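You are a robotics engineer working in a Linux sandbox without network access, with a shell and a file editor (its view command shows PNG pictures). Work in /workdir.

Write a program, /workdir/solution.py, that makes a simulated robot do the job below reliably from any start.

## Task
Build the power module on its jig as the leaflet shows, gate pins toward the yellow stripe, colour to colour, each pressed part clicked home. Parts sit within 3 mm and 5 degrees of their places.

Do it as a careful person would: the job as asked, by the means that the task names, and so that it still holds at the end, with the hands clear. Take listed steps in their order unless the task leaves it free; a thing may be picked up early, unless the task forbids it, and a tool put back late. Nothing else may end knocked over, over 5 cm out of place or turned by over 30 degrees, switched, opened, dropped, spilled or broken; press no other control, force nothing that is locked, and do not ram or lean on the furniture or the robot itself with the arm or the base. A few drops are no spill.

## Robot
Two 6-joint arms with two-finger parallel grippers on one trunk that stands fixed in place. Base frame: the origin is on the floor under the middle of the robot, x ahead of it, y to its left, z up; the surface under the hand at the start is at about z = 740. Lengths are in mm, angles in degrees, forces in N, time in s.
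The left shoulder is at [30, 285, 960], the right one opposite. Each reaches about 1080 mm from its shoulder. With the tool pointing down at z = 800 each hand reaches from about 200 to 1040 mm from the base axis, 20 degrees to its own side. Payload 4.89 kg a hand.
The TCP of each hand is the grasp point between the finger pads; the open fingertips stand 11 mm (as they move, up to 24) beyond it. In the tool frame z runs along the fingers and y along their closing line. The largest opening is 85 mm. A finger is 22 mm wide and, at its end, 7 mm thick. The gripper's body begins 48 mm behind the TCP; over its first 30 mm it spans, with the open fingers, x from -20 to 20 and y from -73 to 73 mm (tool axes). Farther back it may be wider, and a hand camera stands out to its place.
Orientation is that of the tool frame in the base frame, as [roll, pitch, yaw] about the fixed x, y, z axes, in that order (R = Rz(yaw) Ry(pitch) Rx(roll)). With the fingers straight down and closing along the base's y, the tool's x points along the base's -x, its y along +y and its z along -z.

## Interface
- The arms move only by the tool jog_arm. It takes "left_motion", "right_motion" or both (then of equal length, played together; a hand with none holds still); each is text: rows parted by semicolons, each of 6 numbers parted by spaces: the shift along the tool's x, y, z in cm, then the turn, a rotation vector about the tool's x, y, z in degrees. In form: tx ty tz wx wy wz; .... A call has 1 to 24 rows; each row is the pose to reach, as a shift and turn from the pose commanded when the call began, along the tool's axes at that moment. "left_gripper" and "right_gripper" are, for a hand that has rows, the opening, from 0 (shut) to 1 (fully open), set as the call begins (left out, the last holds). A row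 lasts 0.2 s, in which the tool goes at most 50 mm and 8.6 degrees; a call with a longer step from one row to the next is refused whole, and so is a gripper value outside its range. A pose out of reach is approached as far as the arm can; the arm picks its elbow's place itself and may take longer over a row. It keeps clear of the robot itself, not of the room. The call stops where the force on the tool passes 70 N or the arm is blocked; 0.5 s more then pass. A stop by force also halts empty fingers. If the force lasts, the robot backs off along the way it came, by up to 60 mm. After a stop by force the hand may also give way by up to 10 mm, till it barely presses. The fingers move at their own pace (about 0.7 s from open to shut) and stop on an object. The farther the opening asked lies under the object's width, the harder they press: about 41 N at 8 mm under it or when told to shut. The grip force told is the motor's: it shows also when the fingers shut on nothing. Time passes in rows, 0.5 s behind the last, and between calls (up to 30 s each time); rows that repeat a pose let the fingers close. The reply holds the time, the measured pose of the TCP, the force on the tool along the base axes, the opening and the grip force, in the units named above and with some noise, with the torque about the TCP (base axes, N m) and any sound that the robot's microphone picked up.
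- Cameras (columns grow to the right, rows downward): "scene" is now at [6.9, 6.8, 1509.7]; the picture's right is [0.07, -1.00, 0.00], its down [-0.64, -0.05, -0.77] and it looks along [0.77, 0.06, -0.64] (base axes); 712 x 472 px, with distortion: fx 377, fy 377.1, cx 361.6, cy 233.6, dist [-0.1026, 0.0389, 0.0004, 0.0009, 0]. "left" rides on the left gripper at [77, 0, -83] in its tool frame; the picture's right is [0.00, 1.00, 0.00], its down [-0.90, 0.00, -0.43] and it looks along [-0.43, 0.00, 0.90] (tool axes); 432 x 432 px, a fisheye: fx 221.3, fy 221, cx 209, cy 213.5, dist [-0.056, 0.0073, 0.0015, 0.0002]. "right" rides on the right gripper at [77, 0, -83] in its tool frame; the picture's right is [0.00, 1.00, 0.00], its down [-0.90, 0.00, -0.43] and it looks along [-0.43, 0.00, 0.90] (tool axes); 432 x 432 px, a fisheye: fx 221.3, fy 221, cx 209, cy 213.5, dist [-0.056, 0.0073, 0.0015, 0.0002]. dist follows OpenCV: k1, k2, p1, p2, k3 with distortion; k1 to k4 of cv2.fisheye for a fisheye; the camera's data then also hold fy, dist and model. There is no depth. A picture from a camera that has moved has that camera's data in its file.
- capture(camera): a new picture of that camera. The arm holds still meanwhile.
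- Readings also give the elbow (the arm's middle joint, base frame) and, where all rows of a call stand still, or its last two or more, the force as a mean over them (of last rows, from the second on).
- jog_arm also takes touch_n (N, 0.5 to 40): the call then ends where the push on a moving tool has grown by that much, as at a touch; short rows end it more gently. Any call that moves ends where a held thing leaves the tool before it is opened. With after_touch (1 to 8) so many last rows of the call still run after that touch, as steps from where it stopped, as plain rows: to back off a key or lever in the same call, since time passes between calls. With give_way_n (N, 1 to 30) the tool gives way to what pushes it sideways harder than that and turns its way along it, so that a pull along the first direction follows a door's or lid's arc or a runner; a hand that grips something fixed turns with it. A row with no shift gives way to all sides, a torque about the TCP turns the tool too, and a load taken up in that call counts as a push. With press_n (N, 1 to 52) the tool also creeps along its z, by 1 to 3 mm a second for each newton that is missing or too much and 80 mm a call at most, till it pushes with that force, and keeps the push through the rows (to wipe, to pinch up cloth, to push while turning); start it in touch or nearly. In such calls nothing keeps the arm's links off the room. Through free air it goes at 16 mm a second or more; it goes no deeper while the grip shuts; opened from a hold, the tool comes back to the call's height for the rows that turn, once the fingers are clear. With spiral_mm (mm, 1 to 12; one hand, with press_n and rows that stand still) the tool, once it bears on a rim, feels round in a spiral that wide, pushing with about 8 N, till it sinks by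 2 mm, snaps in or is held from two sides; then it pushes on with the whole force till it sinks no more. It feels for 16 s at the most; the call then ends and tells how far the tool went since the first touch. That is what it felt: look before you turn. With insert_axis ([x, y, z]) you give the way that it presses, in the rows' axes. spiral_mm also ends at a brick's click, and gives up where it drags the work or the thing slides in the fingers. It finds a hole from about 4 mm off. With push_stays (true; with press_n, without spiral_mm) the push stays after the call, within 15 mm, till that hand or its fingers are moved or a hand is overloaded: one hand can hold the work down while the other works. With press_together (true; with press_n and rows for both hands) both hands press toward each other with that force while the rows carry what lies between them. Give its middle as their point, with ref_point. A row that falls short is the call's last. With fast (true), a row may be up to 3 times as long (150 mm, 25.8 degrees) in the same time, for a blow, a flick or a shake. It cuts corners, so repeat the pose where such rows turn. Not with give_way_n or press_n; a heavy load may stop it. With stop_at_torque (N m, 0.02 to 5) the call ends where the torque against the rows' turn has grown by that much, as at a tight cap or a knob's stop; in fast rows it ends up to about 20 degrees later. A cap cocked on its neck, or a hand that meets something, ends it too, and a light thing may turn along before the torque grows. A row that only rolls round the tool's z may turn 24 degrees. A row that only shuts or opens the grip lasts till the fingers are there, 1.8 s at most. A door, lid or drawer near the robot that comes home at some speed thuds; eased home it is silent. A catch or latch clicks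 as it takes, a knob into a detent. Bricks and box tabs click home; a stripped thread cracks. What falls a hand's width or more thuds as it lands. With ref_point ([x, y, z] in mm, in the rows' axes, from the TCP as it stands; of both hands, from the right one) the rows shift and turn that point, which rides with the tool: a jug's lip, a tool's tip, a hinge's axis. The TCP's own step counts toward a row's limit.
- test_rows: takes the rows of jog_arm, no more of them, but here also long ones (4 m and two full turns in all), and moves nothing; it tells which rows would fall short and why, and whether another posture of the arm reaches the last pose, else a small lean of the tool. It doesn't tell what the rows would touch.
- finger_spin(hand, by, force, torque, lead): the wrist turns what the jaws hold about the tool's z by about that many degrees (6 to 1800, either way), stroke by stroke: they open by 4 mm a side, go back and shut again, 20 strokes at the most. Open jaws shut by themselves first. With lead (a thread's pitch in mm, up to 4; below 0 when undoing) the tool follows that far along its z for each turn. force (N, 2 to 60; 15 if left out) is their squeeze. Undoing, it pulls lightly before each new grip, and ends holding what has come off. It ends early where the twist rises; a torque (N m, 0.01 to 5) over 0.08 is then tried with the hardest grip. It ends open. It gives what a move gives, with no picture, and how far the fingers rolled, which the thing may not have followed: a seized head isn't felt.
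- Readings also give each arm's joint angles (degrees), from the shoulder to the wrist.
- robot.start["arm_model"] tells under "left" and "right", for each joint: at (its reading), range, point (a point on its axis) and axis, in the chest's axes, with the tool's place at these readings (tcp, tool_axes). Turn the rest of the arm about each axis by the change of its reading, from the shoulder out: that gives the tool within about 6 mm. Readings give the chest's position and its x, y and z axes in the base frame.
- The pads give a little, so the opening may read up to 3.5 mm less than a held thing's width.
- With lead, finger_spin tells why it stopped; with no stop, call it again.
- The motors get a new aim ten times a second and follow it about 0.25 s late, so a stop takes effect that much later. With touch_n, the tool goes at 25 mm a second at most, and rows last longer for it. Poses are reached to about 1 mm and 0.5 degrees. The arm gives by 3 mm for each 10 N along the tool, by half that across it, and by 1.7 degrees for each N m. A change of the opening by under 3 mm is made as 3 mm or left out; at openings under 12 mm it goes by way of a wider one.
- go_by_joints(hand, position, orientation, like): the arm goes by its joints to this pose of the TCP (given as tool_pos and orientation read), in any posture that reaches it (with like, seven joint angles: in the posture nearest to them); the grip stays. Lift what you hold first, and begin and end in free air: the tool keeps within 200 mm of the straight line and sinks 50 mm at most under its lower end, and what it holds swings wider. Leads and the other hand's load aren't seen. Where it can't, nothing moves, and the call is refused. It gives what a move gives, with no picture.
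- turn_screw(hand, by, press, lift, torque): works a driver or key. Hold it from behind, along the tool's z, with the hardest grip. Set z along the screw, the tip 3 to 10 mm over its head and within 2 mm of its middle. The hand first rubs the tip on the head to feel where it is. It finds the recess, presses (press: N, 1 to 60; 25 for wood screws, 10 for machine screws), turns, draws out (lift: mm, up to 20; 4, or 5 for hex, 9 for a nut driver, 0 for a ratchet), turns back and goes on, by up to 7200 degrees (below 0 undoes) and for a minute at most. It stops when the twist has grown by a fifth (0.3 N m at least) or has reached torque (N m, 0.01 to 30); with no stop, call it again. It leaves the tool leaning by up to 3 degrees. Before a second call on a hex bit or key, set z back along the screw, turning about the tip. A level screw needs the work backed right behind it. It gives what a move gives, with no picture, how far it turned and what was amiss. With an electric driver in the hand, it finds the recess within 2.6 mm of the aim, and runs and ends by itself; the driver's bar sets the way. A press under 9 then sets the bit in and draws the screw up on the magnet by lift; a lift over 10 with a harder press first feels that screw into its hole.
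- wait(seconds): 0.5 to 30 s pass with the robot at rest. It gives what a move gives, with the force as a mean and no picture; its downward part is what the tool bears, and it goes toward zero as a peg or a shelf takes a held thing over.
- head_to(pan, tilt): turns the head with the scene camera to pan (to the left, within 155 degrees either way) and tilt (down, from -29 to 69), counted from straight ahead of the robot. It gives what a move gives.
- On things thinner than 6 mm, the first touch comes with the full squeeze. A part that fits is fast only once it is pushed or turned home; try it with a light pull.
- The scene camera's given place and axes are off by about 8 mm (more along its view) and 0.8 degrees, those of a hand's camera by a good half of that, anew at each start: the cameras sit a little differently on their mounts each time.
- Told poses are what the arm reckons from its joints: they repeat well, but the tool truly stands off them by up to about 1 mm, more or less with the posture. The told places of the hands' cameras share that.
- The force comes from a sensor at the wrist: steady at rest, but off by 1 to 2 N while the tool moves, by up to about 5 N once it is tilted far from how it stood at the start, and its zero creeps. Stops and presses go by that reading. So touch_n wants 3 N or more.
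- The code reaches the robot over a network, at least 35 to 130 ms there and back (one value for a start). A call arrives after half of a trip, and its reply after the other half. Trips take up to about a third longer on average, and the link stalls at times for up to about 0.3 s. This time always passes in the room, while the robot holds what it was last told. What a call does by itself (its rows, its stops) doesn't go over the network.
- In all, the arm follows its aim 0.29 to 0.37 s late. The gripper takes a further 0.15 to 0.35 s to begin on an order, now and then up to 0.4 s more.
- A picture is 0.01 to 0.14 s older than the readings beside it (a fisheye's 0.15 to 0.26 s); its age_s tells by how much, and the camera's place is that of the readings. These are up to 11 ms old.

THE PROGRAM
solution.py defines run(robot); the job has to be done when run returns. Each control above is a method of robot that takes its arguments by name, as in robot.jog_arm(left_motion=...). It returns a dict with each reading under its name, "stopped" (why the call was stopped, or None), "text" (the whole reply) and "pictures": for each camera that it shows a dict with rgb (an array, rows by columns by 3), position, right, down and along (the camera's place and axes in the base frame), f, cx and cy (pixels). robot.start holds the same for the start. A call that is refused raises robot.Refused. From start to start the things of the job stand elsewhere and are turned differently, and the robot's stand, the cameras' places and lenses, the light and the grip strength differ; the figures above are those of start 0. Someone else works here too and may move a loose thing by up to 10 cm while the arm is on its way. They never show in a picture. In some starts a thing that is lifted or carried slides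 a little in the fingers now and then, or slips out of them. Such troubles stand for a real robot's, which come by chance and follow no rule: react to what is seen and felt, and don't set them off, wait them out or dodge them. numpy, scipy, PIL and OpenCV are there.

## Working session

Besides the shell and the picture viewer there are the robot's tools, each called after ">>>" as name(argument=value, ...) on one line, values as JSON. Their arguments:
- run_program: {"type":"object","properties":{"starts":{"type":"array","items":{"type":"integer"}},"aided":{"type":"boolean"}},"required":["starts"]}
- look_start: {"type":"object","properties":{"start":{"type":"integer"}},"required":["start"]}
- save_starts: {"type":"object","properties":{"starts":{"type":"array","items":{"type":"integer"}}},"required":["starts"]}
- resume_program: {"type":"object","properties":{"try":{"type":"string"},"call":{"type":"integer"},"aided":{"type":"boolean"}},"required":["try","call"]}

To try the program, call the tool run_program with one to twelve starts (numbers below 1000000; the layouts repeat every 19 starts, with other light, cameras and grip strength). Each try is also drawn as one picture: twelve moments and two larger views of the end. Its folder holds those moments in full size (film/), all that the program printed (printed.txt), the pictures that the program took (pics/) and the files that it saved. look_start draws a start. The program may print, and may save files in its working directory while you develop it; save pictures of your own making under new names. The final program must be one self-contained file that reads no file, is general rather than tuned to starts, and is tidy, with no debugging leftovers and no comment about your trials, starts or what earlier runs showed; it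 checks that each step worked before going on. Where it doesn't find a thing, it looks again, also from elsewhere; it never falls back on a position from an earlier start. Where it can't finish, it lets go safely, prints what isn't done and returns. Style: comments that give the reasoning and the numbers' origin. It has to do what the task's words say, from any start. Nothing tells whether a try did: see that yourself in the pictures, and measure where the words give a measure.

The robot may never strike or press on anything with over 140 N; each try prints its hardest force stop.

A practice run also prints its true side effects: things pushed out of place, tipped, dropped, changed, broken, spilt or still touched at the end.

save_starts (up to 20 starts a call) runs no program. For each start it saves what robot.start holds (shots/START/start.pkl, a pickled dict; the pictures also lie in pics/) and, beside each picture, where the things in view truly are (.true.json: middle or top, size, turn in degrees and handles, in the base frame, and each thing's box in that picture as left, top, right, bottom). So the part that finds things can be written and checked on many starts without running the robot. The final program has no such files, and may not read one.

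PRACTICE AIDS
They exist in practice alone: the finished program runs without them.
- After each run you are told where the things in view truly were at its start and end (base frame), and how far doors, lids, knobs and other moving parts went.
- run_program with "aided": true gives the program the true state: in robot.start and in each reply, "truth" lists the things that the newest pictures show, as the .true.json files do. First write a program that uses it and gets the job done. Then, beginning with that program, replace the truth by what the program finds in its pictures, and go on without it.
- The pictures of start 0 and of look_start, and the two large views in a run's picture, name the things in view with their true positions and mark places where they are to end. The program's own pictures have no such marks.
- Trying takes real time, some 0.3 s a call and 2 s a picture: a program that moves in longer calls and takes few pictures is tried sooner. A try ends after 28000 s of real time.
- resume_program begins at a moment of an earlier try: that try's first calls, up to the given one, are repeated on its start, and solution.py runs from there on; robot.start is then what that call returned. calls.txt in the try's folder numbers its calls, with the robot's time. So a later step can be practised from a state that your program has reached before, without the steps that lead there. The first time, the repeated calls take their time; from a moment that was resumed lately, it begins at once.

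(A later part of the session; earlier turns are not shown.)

```bash
cd /workdir; cat src/a_head.py src/b_parts.py
```

```text
"""Build the power module on its jig.

The hand cameras are calibrated on the jig and on their own fingertips.  Every part is found by matching a
small solid model to the pictures.  A part that lies on its side, or that the inserting hand cannot take
as it is, is first set down upright on a free spot of the bench.  Each part is then looked at in the hand,
put in under force control, pressed till it clicks, and checked in a picture.

Lengths are in mm, angles in degrees, forces in N.  A pose is a 4 x 4 matrix.
"""
import functools
import itertools
import math

import cv2
import numpy as np
from scipy.optimize import least_squares
from scipy.spatial.transform import Rotation

BENCH_Z = 740.0                 # height of the bench top, from the robot's data
X, Y, Z = np.eye(3)


class Setback(Exception):
    """A step did not go as planned; the caller looks again and plans anew."""


# ---------------------------------------------------------------------------------------------- poses

def unit(v):
    return v / np.maximum(np.linalg.norm(v, axis=-1, keepdims=True), 1e-12)


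def pose(rotation=np.eye(3), position=(0, 0, 0)):
    result = np.eye(4)
    result[:3, :3], result[:3, 3] = rotation, position
    return result


def shift(x, y, z):
    return pose(position=(x, y, z))


def turn(axis, degrees=1.0):
    """The pose that turns about `axis` by its length times `degrees`."""
    return pose(cv2.Rodrigues(np.radians(degrees) * np.asarray(axis, float))[0])


def inverse(T):
    return pose(T[:3, :3].T, -T[:3, :3].T @ T[:3, 3])


def apply(T, points):
    return points @ T[:3, :3].T + T[:3, 3]


def rotation_vector(T):
    return Rotation.from_matrix(T[:3, :3]).as_rotvec(degrees=True)


def angle_between(A, B):
    return math.degrees(math.acos(np.clip((np.sum(A[:3, :3] * B[:3, :3]) - 1) / 2, -1, 1)))


def distance(A, B):
    return float(np.linalg.norm(A[:3, 3] - B[:3, 3]))


def nudged(T, change, pivot):
    """T shifted by change[:3] and turned by the rotation vector change[3:] about the point `pivot`."""
    return shift(*(pivot + change[:3])) @ turn(change[3:]) @ shift(*-pivot) @ T


def raised(T, height):
    return shift(0, 0, height) @ T


def lean_of(T):
    """Angle between the vertical and the z line of a pose."""
    return math.degrees(math.acos(min(1.0, abs(T[2, 2]))))


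def heading_of(T):
    """The direction on the bench of a pose's x, or of its z if the x stands upright."""
    line = T[:3, 0] if abs(T[2, 0]) < 0.7 else T[:3, 2]
    return math.degrees(math.atan2(line[1], line[0]))
# ---------------------------------------------------------------------------------------------- parts

# Colours as multiples of the bench's grey in the same picture, which cancels the light and the colour cast.
COLOURS = {name: np.array(rgb, np.float32) for name, rgb in {
    'bench': (1.0, 1.0, 1.0), 'black': (.55, .54, .55), 'hole': (.25, .25, .24), 'well': (.62, .60, .50),
    'cream': (1.95, 1.92, 1.62), 'silver': (1.85, 1.85, 1.85), 'jig': (.76, 1.07, 1.42),
    'yellow': (2.05, 1.70, .45), 'brass': (1.70, 1.30, .40), 'copper': (1.85, 1.02, .52),
    'orange': (2.10, 1.10, .45), 'green': (.58, 1.35, .68), 'red': (1.55, .45, .45), 'blue': (.48, .80, 1.65),
    'pink': (2.05, 1.27, 1.40), 'pad': (.55, .52, .48), 'finger': (.27, .26, .24), 'rust': (.95, .48, .22),
}.items()}


class Solid:
    """A convex prism along z.  A `mark` is only seen (a hole, a label); anything else is also in the way."""

    def __init__(self, outline, z0, z1, colour, mark=False):
        outline = np.array(outline, float)
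        count = len(outline)
        self.colour, self.mark = colour, mark
        self.corners = np.array([(*xy, z) for z in (z0, z1) for xy in outline])
        sides = unit(np.cross(np.roll(self.corners[:count], -1, 0) - self.corners[:count], Z))
        self.normals = np.vstack([sides, Z, -Z])
        self.offsets = np.r_[np.sum(sides * self.corners[:count], 1), z1, -z0]
        self.low, self.high = self.corners.min(0), self.corners.max(0)
        self.edges = []             # (one end, other end, normals of the two faces, seen only as an outline)
        for i in range(count):
            j = (i + 1) % count
            self.edges.append((self.corners[count + i], self.corners[count + j], sides[i], Z, False))
            if z1 - z0 > 0.5:
                self.edges.append((self.corners[i], self.corners[j], sides[i], -Z, False))
                self.edges.append((self.corners[j], self.corners[count + j], sides[i], sides[j], count > 4))


def box(x, y, width, depth, z0, z1, colour, mark=False):
    return Solid([(x + i * width / 2, y + j * depth / 2) for i, j in ((-1, -1), (1, -1), (1, 1), (-1, 1))],
                 z0, z1, colour, mark)


def rod(x, y, diameter, z0, z1, colour, mark=False):
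    angles = np.radians(np.arange(0, 360, 22.5))
    return Solid(np.c_[x + diameter / 2 * np.cos(angles), y + diameter / 2 * np.sin(angles)], z0, z1, colour, mark)


def patch(x, y, width, depth, z, colour):
    return box(x, y, width, depth, z - 0.05, z + 0.05, colour, mark=True)


def spot(x, y, diameter, z, colour):
    return rod(x, y, diameter, z - 0.05, z + 0.05, colour, mark=True)


class Shape:
    """A set of solids, with points along their edges for fitting it to pictures."""

    def __init__(self, solids, spacing=2.5):
        self.solids = solids
        self.corners = np.vstack([s.corners for s in solids])
        self.low, self.high = self.corners.min(0).round(1), self.corners.max(0).round(1)
        self.middle = (self.low + self.high) / 2
        self.radius = float(np.linalg.norm(self.high - self.middle))
        rows = []
        for solid in solids:
            for a, b, normal_1, normal_2, outline in solid.edges:
                count = max(1, round(np.linalg.norm(b - a) / spacing))
                rows += [(a + (b - a) * (i + 1) / (count + 1), unit(b - a), normal_1, normal_2, outline)
                         for i in range(count)]
        self.points, self.tangents, self.normals_1, self.normals_2, self.outline = map(np.array, zip(*rows))


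class Grip:
    """Two opposite faces of a box: `axis` (0, 1 or 2) is the closing line, `low` and `high` are its corners.

    `offsets` are the places along the faces that the pads may take, `spin` turns the box about the part's z.
    A grip that is only `for_carrying` holds the part well enough to move it, but not to press it home.
    """

    def __init__(self, axis, low, high, offsets=range(-14, 15, 2), spin=0, for_carrying=False):
        low, high, R = np.array(low, float), np.array(high, float), turn(Z, spin)[:3, :3]
        self.line, self.middle, self.width = R[:, axis], R @ (low + high) / 2, high[axis] - low[axis]
        self.offsets, self.for_carrying = np.array(offsets, float), for_carrying
        spans = [np.arange(a + 0.5, b) - (a + b) / 2 if i != axis else [0] for i, (a, b) in enumerate(zip(low, high))]
        self.face = np.array(list(itertools.product(*spans))) @ R.T         # a point for each square millimetre


# The ways a part can rest, as the turn from upright.
UPRIGHT, ON_FRONT, ON_END, UPSIDE_DOWN = np.eye(4), turn(X, 90), turn(Y, 90), turn(X, 180)
ANY_REST = (ON_FRONT, UPRIGHT, ON_END, UPSIDE_DOWN)


class Kind(Shape):
    """A kind of part, modelled as it stands in the module: origin under its middle, x along the module."""

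    def __init__(self, name, solids, colour, count=1, grips=(), rests=(UPRIGHT,), turns=(0,), risers=(0,),
                 spacing=2.5, shades=()):
        super().__init__(solids, spacing)
        self.name, self.count, self.grips = name, count, grips
        self.large = self.radius > 50
        self.colour = colour        # the colour by which it is spotted
        self.rests = rests          # how it may be found lying
        self.turns = turns          # turns about its z that leave it the same
        self.shades = shades        # (normal, dark points, light points) that tell its top from its bottom
        self.risers = risers        # heights above the bench at which it may be found

    def resting(self, rest, x, y, yaw, height=0.0):
        """The pose of the part at rest with its middle over (x, y)."""
        middle = apply(rest, self.middle)
        lowest = min(apply(rest, s.corners)[:, 2].min() for s in self.solids if not s.mark)
        return shift(x, y, BENCH_Z + height) @ turn(Z, yaw) @ shift(-middle[0], -middle[1], -lowest) @ rest


def cap_shades(width, depth, height, seam):
    """A cap is hollow below, and has a dark seam round it near its top."""
    shades = [(-Z, [(x, 0, 0) for x in np.linspace(-5, 5, 9)], [(x, depth / 2 - 1.5, 0) for x in np.linspace(-5, 5, 9)])]
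    for normal, along, half, span in ((Y, X, depth / 2, width / 2), (X, Y, width / 2, depth / 2)):
        for side in (-1, 1):
            line = side * half * normal + np.outer(np.linspace(2 - span, span - 2, 15), along)
            shades.append((side * normal, line + seam * Z, np.vstack([line + (seam + d) * Z for d in (-1.4, 1.4)])))
    return shades


# All sizes below are measured in calibrated close-ups of the parts.
PITCH = 42.2                                                    # between the three bays
BAYS = (-PITCH, 0.0, PITCH)
POSTS = [(x, y) for x in (-88.0, 88.0) for y in (16.0, -16.0)]  # the jig's four pins
BAY_Y, HEADER_Y, TERMINAL_X, LUG_Y, LID_Y = 4.7, -22.9, 68.6, 10.2, 6.2
BED_Z, FRAME_Z, FLANGE_Z, FRAME_TOP, LID_TOP = 18.0, 23.0, 34.0, 41.0, 47.0     # heights over the bench
COVER_COLOURS = ('orange', 'green', 'yellow')                   # the lid's patches from left to right
HALF_TURN, ANY_TURN = (0, 180), (0, 90, 180, 270)

JIG = Kind('jig', [box(0, 0, 242, 110.2, 0, 10, 'jig'), box(0, 0, 193.6, 41.7, 10, BED_Z, 'silver'),
                   patch(0, -47.9, 190, 12.4, 10.2, 'yellow')]
           + [rod(x, y, 5, BED_Z, 40, 'well') for x, y in POSTS], 'jig', spacing=8)
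BASEPLATE = Kind('baseplate', [box(0, 0, 194, 52, 0, 5, 'silver')] + [spot(x, y, 6, 5, 'hole') for x, y in POSTS],
                 'silver', grips=[Grip(1, (-97, -26, 0), (97, 26, 5), (0, -10, 10, -20, 20))],
                 turns=HALF_TURN, risers=(12, 0), spacing=6)
FRAME = Kind('frame', [box(0, 0, 150, 59, 0, 18, 'cream'), box(0, 0, 201, 59, 0, 11, 'cream')]
             + [patch(x, BAY_Y, 39, 43, 18, 'well') for x in BAYS]
             + [patch(x, HEADER_Y, 18.8, 7.8, 18, 'well') for x in BAYS]
             + [patch(x, BAY_Y, 8.8, 18.8, 18, 'well') for x in (-TERMINAL_X, TERMINAL_X)]
             + [patch(-TERMINAL_X, -11.8, 9, 8, 18, 'red'), patch(TERMINAL_X, -11.8, 9, 8, 18, 'blue')]
             + [spot(x, y, 10.6, 11, 'hole') for x, y in POSTS],
             'cream', grips=[Grip(1, (-75, -29.5, 0), (75, 29.5, 18), (0, -20, 20))], spacing=6)
BUSHING = Kind('bushing', [rod(0, 0, 9.8, 0, 8, 'brass'), rod(0, 0, 13.8, 8, 18, 'brass'), spot(0, 0, 6, 18, 'hole')],
               'brass', count=4, grips=[Grip(0, (-6.9, -2, 8), (6.9, 2, 18), spin=spin) for spin in (0, 45, 90, 135)]
               + [Grip(2, (-4, -4, 0), (4, 4, 18), for_carrying=True)],
               rests=(ON_FRONT, UPRIGHT, UPSIDE_DOWN), turns=ANY_TURN, spacing=1.5)
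SUBSTRATE = Kind('substrate', [box(0, 0, 38, 42, 0, 1.5, 'silver'), patch(0, 0, 34.6, 38.6, 1.6, 'copper'),
                               box(0, LUG_Y, 14, 2.5, 1.5, 37, 'copper')]
                 + [patch(x, y, w, d, 1.8, 'black') for x in (-8.5, 8.5) for y, w, d in ((-11, 10, 10), (0, 8, 5))],
                 'copper', count=3, spacing=3,
                 grips=[Grip(axis, (-7, LUG_Y - 1.25, 12), (7, LUG_Y + 1.25, 37), for_carrying=axis == 0) for axis in (1, 0)])
TERMINALS = [Kind(colour + ' terminal', [box(0, 0, 8, 18, 0, 24, colour), box(0, 0, 2, 14, 24, 38, 'copper')],
                  colour, grips=[Grip(axis, (-4, -9, 0), (4, 9, 24)) for axis in (0, 1)],
                  rests=(UPRIGHT, ON_END, ON_FRONT), turns=HALF_TURN, spacing=2)
             for colour in ('red', 'blue')]
HEADER = Kind('header', [box(0, 0, 18, 7, 0, 19, 'black')]
              + [box(x, 0, 1.6, 1.6, 19, 26, 'brass') for x in (-5.0, -1.67, 1.67, 5.0)],
              'black', count=3, grips=[Grip(axis, (-9, -3.5, 0), (9, 3.5, 19)) for axis in (0, 1)]
              + [Grip(2, (-6, -3.5, 0), (6, 3.5, 26), for_carrying=True)],
              rests=(ON_FRONT, UPRIGHT, ON_END), turns=HALF_TURN, spacing=2)
LID = Kind('lid', [box(0, 0, 125.4, 47, 0, 6, 'black')]
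           + [patch(x, 8.7, 16.8, 5.4, 6, 'hole') for x in BAYS]
           + [patch(x, -3.9, 22.4, 7.5, 6, colour) for x, colour in zip(BAYS, COVER_COLOURS)],
           'black', grips=[Grip(1, (-62, -23.5, 0), (62, 23.5, 6), (-PITCH / 2, PITCH / 2))], risers=(12, 0),
           spacing=4)
COVERS = [Kind(colour + ' cover', [box(0, 0, 22, 11, 0, 19, colour)], colour,
               grips=[Grip(axis, (-11, -5.5, 0), (11, 5.5, 19), for_carrying=axis == 2) for axis in (0, 1, 2)],
               rests=ANY_REST, turns=HALF_TURN, spacing=2, shades=cap_shades(22, 11, 19, 16.3))
          for colour in COVER_COLOURS]
BAR = Kind('shorting bar', [box(0, 0, 109, 11, 0, 12, 'pink')], 'pink',
           grips=[Grip(1, (-54, -5.5, 0), (54, 5.5, 12), (0, -PITCH / 2, PITCH / 2))], turns=HALF_TURN, spacing=4)
KINDS = [FRAME, BASEPLATE, LID, BAR, SUBSTRATE, *COVERS, *TERMINALS, BUSHING, HEADER]     # the plainest to see first


class Body:
    """A shape somewhere in the room."""

    def __init__(self, shape, T):
        self.shape, self.T = shape, T

    @property
    def middle(self):
        return apply(self.T, self.shape.middle)


def fingertip(opening):
    """How far the fingertips stand beyond the TCP: each swings on a 57 mm link, from 11 (open) to 24.2."""
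    return 24.2 - 57.15 + math.sqrt(57.15 ** 2 - (opening / 2 - 6) ** 2)


@functools.lru_cache(maxsize=None)
def hand_shapes(opening):
    """What a hand's camera sees of its own hand: the two pads, and generous boxes that hide the rest."""
    tip, half = fingertip(opening), opening / 2
    pads, rest = [], [box(0, 0, 50, 180, -90, -44, None)]
    for side in (-1, 1):
        pads.append(box(0, side * (half + 3.2), 22, 6.4, tip - 38, tip - 3.7, 'finger'))
        rest.append(box(0, side * (half + 10.5), 24, 8, tip - 38, tip - 10, None))
        rest.append(box(0, side * (half + 17), 42, 42, -60, tip - 32, None))
    return Shape(pads), Shape(rest, spacing=100)
```

```bash
cd /workdir; cat src/c_vision.py
```

```text
# ---------------------------------------------------------------------------------------------- seeing

PIXEL_GRID = np.stack(np.meshgrid(np.linspace(0.04, 0.96, 30), np.linspace(0.04, 0.96, 30)), -1).reshape(-1, 2)
MISFIT = 4.0                    # a colour that is two tolerances off counts as simply different


def told_pose(picture):
    u, _, vt = np.linalg.svd(np.array([picture['right'], picture['down'], picture['along']], float).T)
    return pose(u @ vt, picture['position'])


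def trace(origin, rays, bodies):
    """Cast rays into the models: the distance to the first hit and the colour there (nan: not known)."""
    depth = np.full(len(rays), np.inf)
    colour = np.ones((len(rays), 3), np.float32)
    for body in bodies:
        start, local = apply(inverse(body.T), origin), rays @ body.T[:3, :3]
        for solid in body.shape.solids:
            to_middle = (solid.low + solid.high) / 2 - start
            size = np.sum((solid.high - solid.low) ** 2) / 4
            near = np.flatnonzero((local @ to_middle) ** 2 >= to_middle @ to_middle - size)
            if not len(near):
                continue
            slope = local[near] @ solid.normals.T
            with np.errstate(divide='ignore', invalid='ignore'):
                reach = (solid.offsets - solid.normals @ start) / slope
            entering = np.where(slope < 0, reach, -np.inf)
            enter, leave = entering.max(1), np.where(slope >= 0, reach, np.inf).min(1)
            hit = (enter < leave) & (enter > 0) & (enter < depth[near])
            depth[near[hit]] = enter[hit]
            if solid.colour is None:
                colour[near[hit]] = np.nan
            else:                   # the light comes from above: an upright face is about half as bright
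                up = np.clip(solid.normals @ body.T[2, :3], 0, 1)[entering[hit].argmax(1)]
                colour[near[hit]] = COLOURS[solid.colour] * (0.5 + 0.5 * up[:, None])
    return depth, colour


class View:
    """One picture with the pose of its camera, and the hand in front of it."""

    def __init__(self, picture, T, tool=None, opening=0.0):
        self.T, self.tool, self.opening = T, tool, opening
        self.image = picture['rgb'].astype(np.float32)
        self.size = np.array(self.image.shape[1::-1])
        self.focal = np.array([picture['f'], picture['fy']])
        self.centre = np.array([picture['cx'], picture['cy']])
        self.lens, self.fisheye = np.array(picture['dist'], float), picture['model'] == 'fisheye'

    @property
    def eye(self):
        return self.T[:3, 3]

    @property
    def hand(self):
        return [] if self.tool is None else [Body(s, self.tool) for s in hand_shapes(round(self.opening * 5) / 5)]

    def project(self, points, T=None):
        T = self.T if T is None else T
        q, k = (points - T[:3, 3]) @ T[:3, :3], self.lens
        if self.fisheye:
            radius = np.maximum(np.hypot(q[..., 0], q[..., 1]), 1e-9)
            angle = np.arctan2(radius, q[..., 2])
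            scale = angle * np.polyval([k[3], k[2], k[1], k[0], 1], angle ** 2) / radius
            return q[..., :2] * scale[..., None] * self.focal + self.centre
        a, b = q[..., 0] / q[..., 2], q[..., 1] / q[..., 2]
        r2 = a * a + b * b
        scale = np.polyval([k[4], k[1], k[0], 1], r2)
        return np.stack([a * scale + 2 * k[2] * a * b + k[3] * (r2 + 2 * a * a),
                         b * scale + 2 * k[3] * a * b + k[2] * (r2 + 2 * b * b)], -1) * self.focal + self.centre

    def rays(self, pixels):
        matrix = np.array([[self.focal[0], 0, self.centre[0]], [0, self.focal[1], self.centre[1]], [0, 0, 1]])
        undistort = cv2.fisheye.undistortPoints if self.fisheye else cv2.undistortPoints
        flat = undistort(np.ascontiguousarray(pixels, float).reshape(-1, 1, 2), matrix, self.lens).reshape(-1, 2)
        return unit(np.c_[flat, np.ones(len(flat))]) @ self.T[:3, :3].T

    def shows(self, pixels, margin=3):
        """Whether pixels lie in the picture; a fisheye is black beyond 220 pixels from its middle."""
        inside = np.all((pixels > margin) & (pixels < self.size - 1 - margin), -1)
        return inside & (np.linalg.norm(pixels - self.centre, axis=-1) < 220 - margin) if self.fisheye else inside

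    def sample(self, pixels):
        pixels = pixels.astype(np.float32)
        return cv2.remap(self.image, pixels[..., 0], pixels[..., 1], cv2.INTER_CUBIC)

    def balance(self, bodies, area):
        """Scale the colours so that the bench, as seen inside `area` beside the known things, is (1, 1, 1)."""
        pixels = PIXEL_GRID * self.size
        pixels = pixels[self.shows(pixels)]
        rays = self.rays(pixels)
        points = self.eye + rays * ((BENCH_Z - self.eye[2]) / np.minimum(rays[:, 2:], -1e-6))
        bare = np.isinf(trace(self.eye, rays, self.hand + bodies)[0])
        inside = bare & np.all((points[:, :2] > area[0]) & (points[:, :2] < area[1]), 1)
        colours = self.sample(pixels[None, inside if inside.sum() > 10 else bare])[0]
        self.image /= np.maximum(np.median(colours, 0), 1)
        return self


# Fine fit: the picture is compared with the ray-traced model on short lines across the model's edges.

STEP = 0.5                      # pixels between the samples of such a line
LINE = np.arange(-6, 6.1, STEP)
BLUR = cv2.getGaussianKernel(9, 0.9 / STEP).T       # the cameras blur by about 0.9 pixels


def slopes(profiles):
    smooth = cv2.filter2D(profiles, -1, BLUR, borderType=cv2.BORDER_REPLICATE)
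    return np.gradient(smooth, axis=1)


def peak(scores):
    """Index of each row's maximum, refined by a parabola and counted from the row's middle."""
    rows, best = np.arange(len(scores)), np.clip(scores.argmax(1), 1, scores.shape[1] - 2)
    left, middle, right = scores[rows, best - 1], scores[rows, best], scores[rows, best + 1]
    fraction = np.clip((left - right) / np.minimum(2 * (left - 2 * middle + right), -1e-9), -1, 1)
    return best, best + fraction - scores.shape[1] // 2


class Edges:
    """Where a picture shows the edges of a body, searched within `reach` pixels of where they should be."""

    def __init__(self, view, body, others, reach):
        shape, R = body.shape, body.T[:3, :3]
        self.view = view
        to_eye = unit(apply(inverse(body.T), view.eye) - shape.points)
        front_1, front_2 = np.sum(shape.normals_1 * to_eye, 1) > 0, np.sum(shape.normals_2 * to_eye, 1) > 0
        points = apply(body.T, shape.points)
        pixels = view.project(points)
        chosen = np.flatnonzero(np.where(shape.outline, front_1 != front_2, front_1 | front_2)
                                & view.shows(pixels, reach + 4))
        bodies = [body] + [b for b in view.hand if b.shape is not shape] + [b for b in others if b is not body]
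        if len(chosen):
            sight = points[chosen] - view.eye
            chosen = chosen[trace(view.eye, unit(sight), bodies)[0] > np.linalg.norm(sight, axis=1) - 0.5]
        self.points, self.pixels, self.across = shape.points[chosen], pixels[chosen], np.zeros((len(chosen), 2))
        self.weights, self.expected = np.zeros(len(chosen)), 0
        if len(chosen):
            along = unit(view.project(points[chosen] + 0.1 * shape.tangents[chosen] @ R.T) - self.pixels)
            self.across = along[:, ::-1] * (-1, 1)
            self.search(along, bodies, reach)

    def search(self, along, bodies, reach):
        view, count = self.view, len(self.pixels)
        lines = self.pixels[:, None] + (LINE[:, None] + np.array([-STEP, STEP])[:, None, None, None] / 4) \
            * self.across[:, None]
        model = trace(view.eye, view.rays(lines), bodies)[1].reshape(2, count, len(LINE), 3).mean(0)
        known = ~np.isnan(model[:, 6:-6]).any((1, 2))
        model = slopes(cv2.filter2D(np.nan_to_num(model, nan=0.3), -1, BLUR, borderType=cv2.BORDER_REPLICATE))
        window = np.exp(-LINE ** 2 / 8)[:, None]            # heeds the two pixels on either side of the edge
        template = model * window
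        strength = np.sqrt(np.sum(template * model, (1, 2)))
        extra = int(reach / STEP) + 1
        wide = np.arange(-len(LINE) // 2 + 1 - extra, len(LINE) // 2 + 1 + extra) * STEP
        lines = self.pixels[:, None] + wide[:, None] * self.across[:, None]
        seen = slopes(sum(view.sample(lines + side * along[:, None]) for side in (-0.8, 0, 0.8)) / 3)

        def correlate(profiles):
            windows = np.lib.stride_tricks.sliding_window_view(profiles, len(LINE), axis=1)
            return windows, np.einsum('nkcl,nlc->nk', windows, template)

        windows, scores = correlate(seen)
        best, offset = peak(scores)
        # The window pulls the peak toward a neighbouring edge; the model matched with itself tells by how much.
        own = peak(correlate(np.pad(model, ((0, 0), (3, 3), (0, 0))))[1])[1]
        rows = np.arange(count)
        energy = np.sqrt(np.sum(windows[rows, best] ** 2 * window.T, (1, 2)))
        likeness = scores[rows, best] / np.maximum(energy * strength, 1e-9)
        useful = known & (strength > 0.06) & (np.abs(own) < 1)
        found = useful & (likeness > 0.6) & (energy > 0.25 * strength) & (np.abs(offset) < extra - 0.5)
        self.pixels = self.pixels + ((offset - own) * STEP)[:, None] * self.across
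        self.weights = found * np.clip(np.minimum(energy, strength) / 0.25, 0, 1) * likeness ** 2
        self.expected = int(useful.sum())

    def errors(self, T, camera=None):
        return np.sum((self.view.project(apply(T, self.points), camera) - self.pixels) * self.across, 1)

    def residuals(self, T, camera=None):
        return (self.errors(T, camera) * self.weights)[self.weights > 0]


def agreement(edge_sets, T):
    """The share of the expected edge points that were found within a pixel of the model."""
    found = sum(np.sum((e.weights > 0) & (np.abs(e.errors(T)) < 1)) for e in edge_sets)
    return found / max(8, sum(e.expected for e in edge_sets))


def solve(residuals, count, reach):
    """Robust least squares from zero; errors beyond a sixth of the search's reach count less and less."""
    return least_squares(residuals, np.zeros(count), loss='cauchy', f_scale=reach / 6, max_nfev=25, xtol=1e-3).x


# How far a fit may stray, as (x, y, z, about x, about y, about z); zero holds that freedom fast.
FLAT = (5, 5, 0, 0, 0, 10)
LEVEL = (5, 5, 1, 0, 0, 10)
FREE = (5, 5, 5, 10, 10, 10)


def fit(body, views, others, spread, axes=np.eye(3), reaches=(4, 2.5, 1.5)):
    """The pose that lays the body's edges on those in the views, and the share of edges that agree."""
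    spread = np.array(spread, float)
    free, first, pivot, change = spread > 0, body.T, body.middle, np.zeros(6)
    others = [b for b in others if b is not body]

    def moved(step):
        total = change.copy()
        total[free] += step
        return nudged(first, np.r_[axes @ total[:3], axes @ total[3:]], pivot)

    for reach in reaches:
        edge_sets = [Edges(view, Body(body.shape, moved(0)), others, reach) for view in views]

        def residuals(step):
            T = moved(step)         # straying by the whole spread weighs like one edge point 0.3 pixels off
            return np.concatenate([e.residuals(T) for e in edge_sets] + [0.3 * (change[free] + step) / spread[free]])

        change[free] += solve(residuals, free.sum(), reach)
    return moved(0), agreement(edge_sets, moved(0))


def shading(body, view):
    """Evidence from the faint marks that face the camera: from -1 for each that is absent to 1 for each that shows."""
    evidence = 0.0
    for normal, dark, light in body.shape.shades:
        dark, light = apply(body.T, np.array(dark, float)), apply(body.T, np.array(light, float))
        facing = (body.T[:3, :3] @ normal) @ unit(view.eye - dark.mean(0))
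        if facing > 0.4:
            dark, light = (view.sample(view.project(points)[None]).mean() for points in (dark, light))
            evidence += facing * np.clip((1 - dark / light) / 0.03 - 1, -1, 1)
    return evidence


# Coarse search: the picture is laid flat on the bench and matched with the parts' coloured silhouettes.

# Least and most brightness of the dull colours, as multiples of the bench's.  Black parts shine up to 0.7.
SHADES = {'bench': (0.80, 1.25), 'black': (0.1, 0.68), 'well': (0.15, 0.8), 'hole': (0.05, 0.55),
          'cream': (1.25, 2.6), 'silver': (1.33, 2.6), 'pink': (0.75, 2.1)}


def misfit(image, name):
    """How unlike a colour each pixel is.  Shade and a blur with grey are forgiven, a wrong hue is not."""
    colour, light = COLOURS[name], image.mean(-1)
    darkest, brightest = SHADES.get(name, (0.25 * colour.mean(), 1.35 * colour.mean()))
    tint, tints = colour / colour.mean() - 1, image - light[..., None]
    depth = np.clip(tints @ tint / (tint @ tint + 1e-3), 0.5 * light, 1.4 * light)
    tolerance = 0.03 + 0.05 * light + 0.08 * depth * np.linalg.norm(tint)
    return np.minimum(np.sum((tints - depth[..., None] * tint) ** 2, -1) / tolerance ** 2
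                      + ((light - np.clip(light, darkest, brightest)) / (0.02 + 0.06 * light)) ** 2, MISFIT)


class Flat:
    """Part of a view, projected on the bench.  Columns run along the base's x, rows along its y."""

    def __init__(self, view, middle, reach, step, hiding=()):
        self.view, self.low, self.step = view, np.array(middle[:2], float) - reach, step
        x, y = np.meshgrid(*(low + np.arange(0, 2 * reach, step) for low in self.low))
        self.points = np.stack([x, y, np.full_like(x, BENCH_Z)], -1).astype(float)
        pixels = view.project(self.points)
        self.valid = view.shows(pixels).astype(np.uint8)
        rays = unit(self.points[1::3, 1::3] - view.eye)
        hidden = np.isfinite(trace(view.eye, rays.reshape(-1, 3), view.hand)[0]).reshape(rays.shape[:2])
        self.valid[cv2.dilate(cv2.resize(hidden.astype(np.uint8), x.shape[::-1]), np.ones((5, 5))) > 0] = 0
        for body in hiding:
            self.hide(body)
        self.image = self.evened(view.sample(pixels))
        self.misfit = functools.lru_cache(maxsize=None)(lambda name: misfit(self.image, name))

    def evened(self, image):
        """The image without the soft shadows and the sheen, which spread over 20 mm and more."""
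        light = image.mean(-1)
        grey = (self.valid > 0) & (np.ptp(image, axis=-1) < 0.15 * light) & (light > 0.7) & (light < 1.35)
        small = cv2.resize(np.dstack([image, np.ones_like(light)]) * grey[..., None], None, fx=0.25, fy=0.25,
                           interpolation=cv2.INTER_AREA)
        small = cv2.GaussianBlur(small, (0, 0), 20 / self.step / 4) + 0.005
        return image / cv2.resize(small[..., :3] / small[..., 3:], light.shape[::-1])

    def cells(self, points):
        """Where points in the room fall in this image, as (column, row)."""
        eye = self.view.eye
        scale = (eye[2] - BENCH_Z) / np.maximum(eye[2] - points[..., 2:], 1)
        return (eye[:2] + (points[..., :2] - eye[:2]) * scale - self.low) / self.step

    def paint(self, image, body, value_of, corner=(0, 0)):
        """Fill the outline of each of the body's solids, the highest last."""
        placed = [(apply(body.T, solid.corners), solid) for solid in body.shape.solids]
        for corners, solid in sorted(placed, key=lambda item: item[0][:, 2].max() + item[1].mark):
            if not solid.mark or body.T[2, 2] > 0.5:
                cells = self.cells(corners) - corner
                middle = cells.mean(0)          # the fill takes in its border: draw it in by 0.4 cells
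                cells -= 0.4 * unit(cells - middle)
                cv2.fillConvexPoly(image, cv2.convexHull(np.round(cells * 16).astype(np.int32)), value_of(solid),
                                   shift=4)

    def silhouette(self, body, grown=0.0):
        mask = np.zeros_like(self.valid)
        self.paint(mask, body, lambda solid: 1)
        return cv2.dilate(mask, np.ones((2 * round(grown / self.step) + 1,) * 2)) > 0

    def hide(self, body):
        self.valid[self.silhouette(body, 1.5)] = 0

    def gain(self, name):
        """From -1 where the bench shows to +1 where this colour does; 0 where neither or nothing is seen."""
        return ((self.misfit('bench') - self.misfit(name)) * self.valid / MISFIT).astype(np.float32)

    def in_sight(self, body):
        """The share of a body's outline that this view shows."""
        whole = cv2.contourArea(cv2.convexHull(self.cells(apply(body.T, body.shape.corners)).astype(np.float32)))
        return np.count_nonzero(self.silhouette(body) * self.valid) / whole

    def likeness(self, body):
        """How far the body's outline is filled with its colours (1) rather than with bare bench (-1)."""
        names = sorted({solid.colour for solid in body.shape.solids})
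        labels = np.zeros_like(self.valid)
        self.paint(labels, body, lambda solid: names.index(solid.colour) + 1)
        return sum(self.gain(name)[labels == i + 1].sum() for i, name in enumerate(names)) \
            / max(1, np.count_nonzero(labels * self.valid))

    def seeds(self, kind):
        """Middles of the patches that have the kind's colour and could be as large as it."""
        sizes, footprint = np.sort(kind.high - kind.low), np.prod((kind.high - kind.low)[:2])
        mask = (self.gain(kind.colour) > 0.3).astype(np.uint8)
        mask = cv2.morphologyEx(mask, cv2.MORPH_CLOSE, np.ones((3, 3)))
        _, _, stats, middles = cv2.connectedComponentsWithStats(mask)
        return [self.low + middle * self.step for area, middle in zip(stats[1:, 4] * self.step ** 2, middles[1:])
                if 0.2 * footprint < area < 6 * sizes[1] * sizes[2]]

    def match(self, kind, seed, rests=None, slack=None):
        """The best resting poses of a kind near a seed: a list of (explained mm2, share explained, pose)."""
        names = sorted({solid.colour for solid in kind.solids})
        half = int((1.45 * kind.radius + 6) / self.step) + 2
        slack = int((0.35 * kind.radius + 3 if slack is None else slack) / self.step) + 1
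        middle = np.round((seed - self.low) / self.step).astype(int)
        maps = [cv2.getRectSubPix(np.pad(self.gain(name), 1), (2 * (half + slack) + 1,) * 2, tuple(middle + 1.0))
                for name in names]
        ring_map = -np.maximum(maps[names.index(kind.colour)], 0)       # its colour must not go on around it
        eye, results = self.view.eye, []
        for rest, height in itertools.product(rests or kind.rests, kind.risers):
            shrink = 1 - (apply(kind.resting(rest, 0, 0, 0, height), kind.middle)[2] - BENCH_Z) / (eye[2] - BENCH_Z)
            place = eye[:2] + (self.low + middle * self.step - eye[:2]) * shrink

            def tried(yaw):
                T = kind.resting(rest, *place, yaw, height)
                labels = np.zeros((2 * half + 1,) * 2, np.uint8)
                self.paint(labels, Body(kind, T), lambda solid: names.index(solid.colour) + 1, middle - half)
                ring = (cv2.dilate(labels, np.ones((5, 5))) > 0) & (labels == 0)
                score = sum(cv2.matchTemplate(gain, mask.astype(np.float32), cv2.TM_CCORR) for gain, mask in
                            [(ring_map, ring)] + [(gain, labels == i + 1) for i, gain in enumerate(maps)])
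                _, best, _, cell = cv2.minMaxLoc(score)
                T = shift(*(np.array(cell) - slack) * self.step * shrink, 0) @ T
                return best * self.step ** 2, best / max(1, np.count_nonzero(labels)), T, yaw

            span = 360 if abs(rest[2, 2]) < 0.5 else (kind.turns + (360,))[1]
            coarse = 15 if kind.radius < 40 else 7.5
            best = max(map(tried, np.arange(0, span, coarse)), key=lambda r: r[0])
            yaws = [best[3] + d for d in (0, -coarse / 3, coarse / 3)]
            results.append(max(map(tried, yaws), key=lambda r: r[0])[:3])
            if span == 360:         # the ends of a part may differ little: keep the reversed pose as a rival
                results.append(max((tried(yaw + 180) for yaw in yaws), key=lambda r: r[0])[:3])
        return sorted(results, key=lambda r: -r[0])
```

```bash
cd /workdir; cat src/d_room.py src/e_arm.py src/f_calibration.py
```

```text
# ---------------------------------------------------------------------------------------------- clearance

FAR = 30.0                      # gaps wider than this are not told apart


class Blocks:
    """Boxes with rounded edges, as arrays; a ball is a box of no size."""

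    def __init__(self, rows):
        self.middles, self.axes, self.halves, self.radii = (np.array(column, float) for column in zip(*rows))


def block_rows(bodies, radius=0.0):
    return [(apply(body.T, (solid.low + solid.high) / 2), body.T[:3, :3], (solid.high - solid.low) / 2, radius)
            for body in bodies for solid in body.shape.solids if not solid.mark]


def gaps(middles, axes, halves, radii, fixed):
    """The least gap to the `fixed` blocks for each of several placings of a set of moving blocks.

    Near pairs are tested along the separating axes of two boxes, which never overstates a gap.
    """
    local = np.einsum('fij,nmfi->nmfj', fixed.axes, middles[:, :, None] - fixed.middles)
    outside = local - np.clip(local, -fixed.halves, fixed.halves)
    n, m, f = np.nonzero(np.linalg.norm(outside, axis=-1) < (np.linalg.norm(halves, axis=1) + radii + FAR)[:, None])
    own, other = axes[n, m], fixed.axes[f]
    crossed = np.cross(own.transpose(0, 2, 1)[:, :, None], other.transpose(0, 2, 1)[:, None]).reshape(-1, 9, 3)
    lines = unit(np.concatenate([own.transpose(0, 2, 1), other.transpose(0, 2, 1), crossed,
                                 np.einsum('pij,pj->pi', other, outside[n, m, f])[:, None]], 1))
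    gap = (np.abs(lines @ (middles[n, m] - fixed.middles[f])[..., None]) - np.abs(lines @ own) @ halves[m, :, None]
           - np.abs(lines @ other) @ fixed.halves[f, :, None])[..., 0].max(1, initial=0) - radii[m] - fixed.radii[f]
    result = np.full(len(middles), FAR)
    np.minimum.at(result, n, gap)
    return result


def hand_rows(narrow, wide):
    """The room, in tool axes, that a hand takes while its opening changes between two values.

    The two pads come first.  The sizes are from the robot's data and from the hand camera's view of its fingers.
    """
    tip, rows = fingertip(narrow), []
    for breadth, thickness, back, front, spare in ((11, 7.3, tip - 38, tip, 0), (11, 12, tip - 38, tip - 11, 1),
                                                   (17, 30, -48, tip - 38, 2)):
        for side in (-1, 1):
            inner, outer = narrow / 2, wide / 2 + thickness
            rows.append(((0, side * (inner + outer) / 2, (back + front) / 2), np.eye(3),
                         (breadth, (outer - inner) / 2, (front - back) / 2), spare))
    rows.append(((0, 0, -70), np.eye(3), (18, 60 + 0.14 * wide, 20), 3))            # links
    rows.append(((0, 0, -150), np.eye(3), (0, 0, 40), 47))                          # body and force sensor
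    rows.append(((62, 0, -95), np.eye(3), (20, 0, 0), 22))                          # camera on its bracket
    return rows

# ---------------------------------------------------------------------------------------------- arms

# The arm's build, read off the joint axes in robot.start['arm_model'].
SHOULDER = np.array([60.0, 420.0, 960.0])       # of the left arm; the right one is its mirror image
UPPER_ARM, FOREARM, SIDE_STEP, WRIST_STEP, HAND_LENGTH = 425.0, 392.0, 134.0, 100.0, 242.0
WRIST_RADIUS = 72.0             # the housings of the wrist joints, with 5 mm to spare
WIDEST = 85.0
ROW_LENGTH, ROW_TURN, ROW_COUNT = 44.0, 7.6, 24     # a little under the limits of jog_arm
POINTING_DOWN = turn(Y, 180)
TRAVEL_HEIGHT = 46.0            # the tallest loose part is 38 mm high, and may not be where it was last seen


class Hand:
    """One arm with its gripper and its camera."""

    def __init__(self, robot, side):
        self.robot, self.side, self.sign = robot, side, 1 if side == 'left' else -1
        self.shoulder = SHOULDER * (1, self.sign, 1)
        self.limits = np.delete(np.array(robot.start['arm_model'][side]['range']), 2, 0)
        self.limits[2, 0], self.limits[4] = 9, (25, 155)    # near a straight elbow or wrist, small moves need fast joints
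        self.read(robot.start)
        self.mounts = [inverse(self.T) @ told_pose(robot.start['pictures'][side])]
        self.mount = self.mounts[0]         # the camera in the tool's frame, as told
        self.mount_error = np.eye(4)        # from the told camera to the true one
        self.load = None                    # the held part, in the tool's frame

    def read(self, reply):
        rotation = Rotation.from_euler('xyz', reply[self.side + '_orientation'], degrees=True).as_matrix()
        self.T = pose(rotation, reply[self.side + '_tool_pos'])
        self.opening = max(0.0, min(WIDEST, reply[self.side + '_opening']))
        self.force = np.array(reply.get(self.side + '_mean force', reply[self.side + '_force']), float)

    # Kinematics, for arrays of tool poses

    def posture(self, poses):
        """Joint angles (elbow up), the degrees left to the nearest limit, and the middles of the wrist's housings."""
        side, along, across = self.sign, poses[:, :3, 2], poses[:, :3, 0]
        wrist = poses[:, :3, 3] - HAND_LENGTH * along
        away = wrist - self.shoulder
        heading = np.arctan2(away[:, 1], away[:, 0]) \
            + side * np.arcsin(SIDE_STEP / np.maximum(np.hypot(away[:, 0], away[:, 1]), SIDE_STEP))
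        ahead = np.c_[np.cos(heading), np.sin(heading), 0 * heading]
        outward = side * np.cross(Z, ahead)
        dip = np.arctan2(-np.sum(along * ahead, 1), -along[:, 2])
        step = np.cos(dip)[:, None] * ahead - np.sin(dip)[:, None] * Z
        knee = wrist - WRIST_STEP * step
        radius, height = np.sum((knee - self.shoulder) * ahead, 1), knee[:, 2] - self.shoulder[2]
        span = np.hypot(radius, height)
        elbow = np.arccos(np.clip((span ** 2 - UPPER_ARM ** 2 - FOREARM ** 2) / (2 * UPPER_ARM * FOREARM), -1, 1))
        lift = np.arctan2(radius, height) - np.arctan2(FOREARM * np.sin(elbow), UPPER_ARM + FOREARM * np.cos(elbow))
        swing = np.arccos(np.clip(-np.sum(along * outward, 1), -1, 1))
        roll = side * np.arctan2(np.sum(np.cross(step, across) * along, 1), -np.sum(step * across, 1))
        joints = np.degrees(np.c_[-side * heading, lift, elbow, lift + elbow - dip, swing, roll])
        leeway = np.minimum(joints - self.limits[:, 0], self.limits[:, 1] - joints).min(1)
        # The wrist also keeps away from the trunk and from where the other arm rests; 5 mm count as a degree.
        leeway = np.minimum(leeway, np.minimum(side * wrist[:, 1] + 350, wrist[:, 0] - 380) / 5)
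        return joints, leeway, np.stack([wrist, knee, knee + SIDE_STEP * outward], 1)

    def orientation(self, joints):
        """The tool's orientations for an array of joint angles."""
        side = self.sign
        angles = np.c_[-side * joints[:, 0], joints[:, 1] + joints[:, 2] - joints[:, 3], side * joints[:, 4]]
        flange = np.array([[-1, 0, 0], [0, 0, -side], [0, -side, 0]])
        return Rotation.from_euler('ZYX', angles, degrees=True).as_matrix() @ flange \
            @ Rotation.from_euler('z', -side * joints[:, 5:], degrees=True).as_matrix()

    def room(self, poses, obstacles, openings, load=None, leeway=5.0):
        """For each pose: the least gap to the obstacles (negative if out of reach), and the hand's least height.

        The pads are meant to come near the bench, so its gap counts only for the rest of the arm.
        """
        _, left_over, housings = self.posture(poses)
        possible = left_over > leeway
        gap, lowest = np.full(len(poses), -1.0), np.zeros(len(poses))
        if possible.any():
            poses, housings = poses[possible], housings[possible]
            rows = hand_rows(min(openings), max(openings))
            count = len(rows)
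            own = Blocks(rows + block_rows([load] if load else []) + [((0, 0, 0), np.eye(3), (0, 0, 0), WRIST_RADIUS)] * 3)
            middles = np.einsum('nij,mj->nmi', poses[:, :3, :3], own.middles) + poses[:, None, :3, 3]
            middles[:, -3:] = housings
            axes = poses[:, None, :3, :3] @ own.axes
            heights = middles[..., 2] - np.sum(np.abs(axes[:, :, 2]) * own.halves, -1) - own.radii - BENCH_Z
            arm_heights = np.c_[heights[:, 2:count], heights[:, -3:]].min(1)
            gap[possible] = np.minimum(gaps(middles, axes, own.halves, own.radii, obstacles), arm_heights)
            lowest[possible] = heights.min(1)
        return gap, lowest

    def path(self, start, goal, timing=1.0):
        """Poses on the straight line, four to a row.  The wrist's joints turn evenly, or late or early."""
        ends = self.posture(np.array([start, goal]))[0]
        rows = max(1, math.ceil(distance(start, goal) / ROW_LENGTH), math.ceil(angle_between(start, goal) / ROW_TURN))
        while True:
            share = np.linspace(0, 1, 4 * rows + 1)[:, None]
            turned = share ** timing if timing >= 1 else 1 - (1 - share) ** (1 / timing)
            poses = np.tile(np.eye(4), (len(share), 1, 1))
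            poses[:, :3, 3] = start[:3, 3] + share * (goal[:3, 3] - start[:3, 3])
            poses[:, :3, :3] = self.orientation(ends[0] + turned * (ends[1] - ends[0]))
            if all(angle_between(a, b) < ROW_TURN for a, b in zip(poses[::4], poses[4::4])):
                return poses
            rows += 1

    # Moves

    def jog(self, poses, opening=None, **options):
        """One call of jog_arm.  The rows count from the measured pose, so what was amiss before is made up."""
        steps = [inverse(self.T) @ T for T in poses]
        options[self.side + '_motion'] = '; '.join(
            ' '.join('%.4f' % value for value in (*step[:3, 3] / 10, *rotation_vector(step))) for step in steps)
        if opening is not None:
            options[self.side + '_gripper'] = min(1.0, max(0.0, opening / WIDEST))
        reply = self.robot.jog_arm(**options)
        self.read(reply)
        return reply

    def follow(self, poses, opening=None):
        """Move through free air."""
        for first in range(0, len(poses), ROW_COUNT):
            reply = self.jog(poses[first:first + ROW_COUNT], opening)
            if reply['stopped'] or 'out of reach' in reply['text']:
                raise Setback('the %s arm stopped on its way: %s' % (self.side, reply['stopped'] or 'out of reach'))

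    def go(self, goal, opening=None, rest=0):
        """Move straight to a pose, and stay there for `rest` rows."""
        self.follow([*self.path(self.T, goal)[4::4], *[goal] * rest], opening)

    def settle(self, goal):
        """Take out what a long move leaves over, down to the noise of the readings."""
        for _ in range(4):
            if distance(self.T, goal) < 0.35 and angle_between(self.T, goal) < 0.25:
                break
            self.go(goal, rest=1)

    def feel(self, goal, touch=4.0):
        """Move slowly to a pose; tells whether something was touched on the way."""
        count = min(ROW_COUNT - 1, math.ceil(distance(self.T, goal) / 5))
        poses = self.path(self.T, goal)
        steps = [pose(poses[round(share * (len(poses) - 1))][:3, :3], self.T[:3, 3] + share * (goal - self.T)[:3, 3])
                 for share in np.arange(1, count + 1) / count]
        return bool(self.jog(steps + [goal], touch_n=touch)['stopped'])

    def grip(self, opening):
        self.jog([self.T], opening)

    def route(self, start, goal, obstacles, openings):
        """The lowest way across that is clear, as the poses between going straight up and straight down."""
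        for height in BENCH_Z + np.arange(70, 330, 12):
            ends = [raised(T, max(0, height - T[2, 3])) for T in (start, goal)]
            for timing in (1, 2, 0.5):
                poses = self.path(*ends, timing)
                gap, lowest = self.room(poses, obstacles, openings, self.load, 0)
                if gap.min() > 8 and lowest.min() > TRAVEL_HEIGHT:
                    return poses
                if gap.min() >= 0:
                    break           # it is within reach, so only more height can help
        return None

    def travel(self, goal, obstacles, opening=None):
        """Go up, across and down.  The opening changes on the way across."""
        openings = (self.opening, self.opening if opening is None else opening)
        poses = self.route(self.T, goal, obstacles, openings)
        if poses is None:
            raise Setback('the %s arm has no clear way' % self.side)
        if distance(self.T, poses[0]) > 2:
            self.go(poses[0])
        if distance(poses[-1], goal) > 2:
            self.follow(poses[4::4], opening)
            self.go(goal, rest=1)
        else:
            self.follow([*poses[4::4], goal, goal], opening)

    # Pictures

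    def photograph(self):
        """A picture and the opening.  The camera's told pose has less noise than the tool's, so it replaces it."""
        picture = self.robot.capture(camera=self.side)['pictures'][self.side]
        self.mounts.append(inverse(self.T) @ told_pose(picture))
        mean = np.mean(self.mounts, 0)
        self.mount = pose(Rotation.from_matrix(mean[:3, :3]).as_matrix(), mean[:3, 3])
        self.T = told_pose(picture) @ inverse(self.mount)
        return picture, self.opening

    def view(self, picture, opening):
        told = told_pose(picture)
        return View(picture, told @ self.mount_error, told @ inverse(self.mount), opening)

    def sight_poses(self, point, reach, slant, bearing=0.0, pitch=0.0):
        """Tool poses, all round the line of sight, that put the camera `reach` away from a point.

        The line is `slant` off the vertical, toward the shoulder or `bearing` beside it.  The fingers are parallel
        to it, or turned by `pitch` about their closing line, which brings the point nearer to the picture's middle.
        """
        line = turn(apply(turn(Z, bearing), unit(np.cross(Z, self.shoulder - point))), slant)
        poses = np.array([line @ turn(Z, yaw) @ POINTING_DOWN @ turn(Y, pitch) for yaw in range(0, 360, 15)])
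        poses[:, :3, 3] = point + reach * line[:3, 2] - poses[:, :3, :3] @ (self.mount @ self.mount_error)[:3, 3]
        return poses

    def effort(self, poses, start=None):
        """How far the joints have to turn to these poses."""
        joints = self.posture(np.concatenate([[self.T if start is None else start], poses]))[0]
        return np.abs(joints[1:] - joints[0]).max(1)

# ---------------------------------------------------------------------------------------------- calibration

def find_jig(views):
    """The jig's pose, roughly, from whichever view shows most of it."""
    found = []
    for view in views:
        flat = Flat(view, view.eye, 330, 3.0)
        found += [flat.match(JIG, seed)[0] for seed in flat.seeds(JIG)]
    if not found or max(share for _, share, _ in found) < 0.3:
        raise Setback('the jig is not in sight')
    return max(found, key=lambda match: match[0])[2]


def calibration_poses(hand, jig, obstacles, count=8):
    """Views of the jig that differ as much as can be, since only turns tell where the camera sits."""
    point = apply(jig, np.array([0, 0, BED_Z]))
    poses = np.concatenate([hand.sight_poses(point, reach, slant, bearing, 12)[::2] for reach, slant, bearing in
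                            [(170, 0, 0)] + [(195, 26, bearing) for bearing in range(0, 360, 45)] + [(210, 38, 0)]])
    gap, lowest = hand.room(poses, obstacles, (hand.opening,))
    poses = poses[(gap > 15) & (lowest > TRAVEL_HEIGHT + 10)]
    chosen = [poses[np.argmin(poses[:, 2, 2])]]
    while len(chosen) < count:
        chosen.append(max(poses, key=lambda T: min(angle_between(T, other) + 2 * np.degrees(
            np.linalg.norm(T[:3, 2] - other[:3, 2])) for other in chosen)))
    rolls = hand.posture(np.array([hand.T] + chosen))[0][:, 5]
    return [chosen[i] for i in np.argsort(rolls[1:] * (1 if rolls[0] < 0 else -1))]


def calibrate(hand, views, jig):
    """Set the error of the camera's mount so that all views agree on the jig; returns the jig's pose."""
    sightings = []
    for view in views:
        flat = Flat(view, jig[:3, 3], 220, 2.0)
        body = Body(JIG, flat.match(JIG, jig[:2, 3], slack=24)[0][2])
        body.T, quality = fit(body, [view], [], FREE, reaches=(8, 5, 2.5, 1.5))
        if quality > 0.5:
            sightings.append(Edges(view, body, [], 1.5))
    if len(sightings) < 4:
        raise Setback('the %s camera sees too little of the jig' % hand.side)

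    def unpacked(values):
        placed = nudged(jig, np.r_[values[6:8], BENCH_Z - jig[2, 3], 0, 0, values[8]], jig[:3, 3])
        return shift(*values[:3]) @ turn(values[3:6]), placed, values[9:].reshape(-1, 3)

    def residuals(values):
        # The arm's own error, which changes with its posture, is a small shift of each view: 0.3 mm of it
        # weighs like a dozen edge points a third of a pixel off.
        error, placed, slips = unpacked(values)
        return np.concatenate([edges.residuals(placed, shift(*slip) @ edges.view.T @ error)
                               for edges, slip in zip(sightings, slips)] + [3.5 * slips.ravel()])

    for reach in (4, 2.5, None):        # a view that went astray by itself is drawn back by the others
        values = least_squares(residuals, np.zeros(9 + 3 * len(sightings)), loss='soft_l1', f_scale=0.5, xtol=1e-3).x
        error, jig, slips = unpacked(values)
        hand.mount_error = hand.mount_error @ error
        for view in views:
            view.T = view.T @ error
        if reach:
            sightings = [Edges(view, Body(JIG, jig), [], reach) for view in views]
    dbg('cal', hand.side, hand.mount_error[:3, 3], rotation_vector(hand.mount_error), jig[:3, 3], 'slips', slips.std(0))
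    return jig
```

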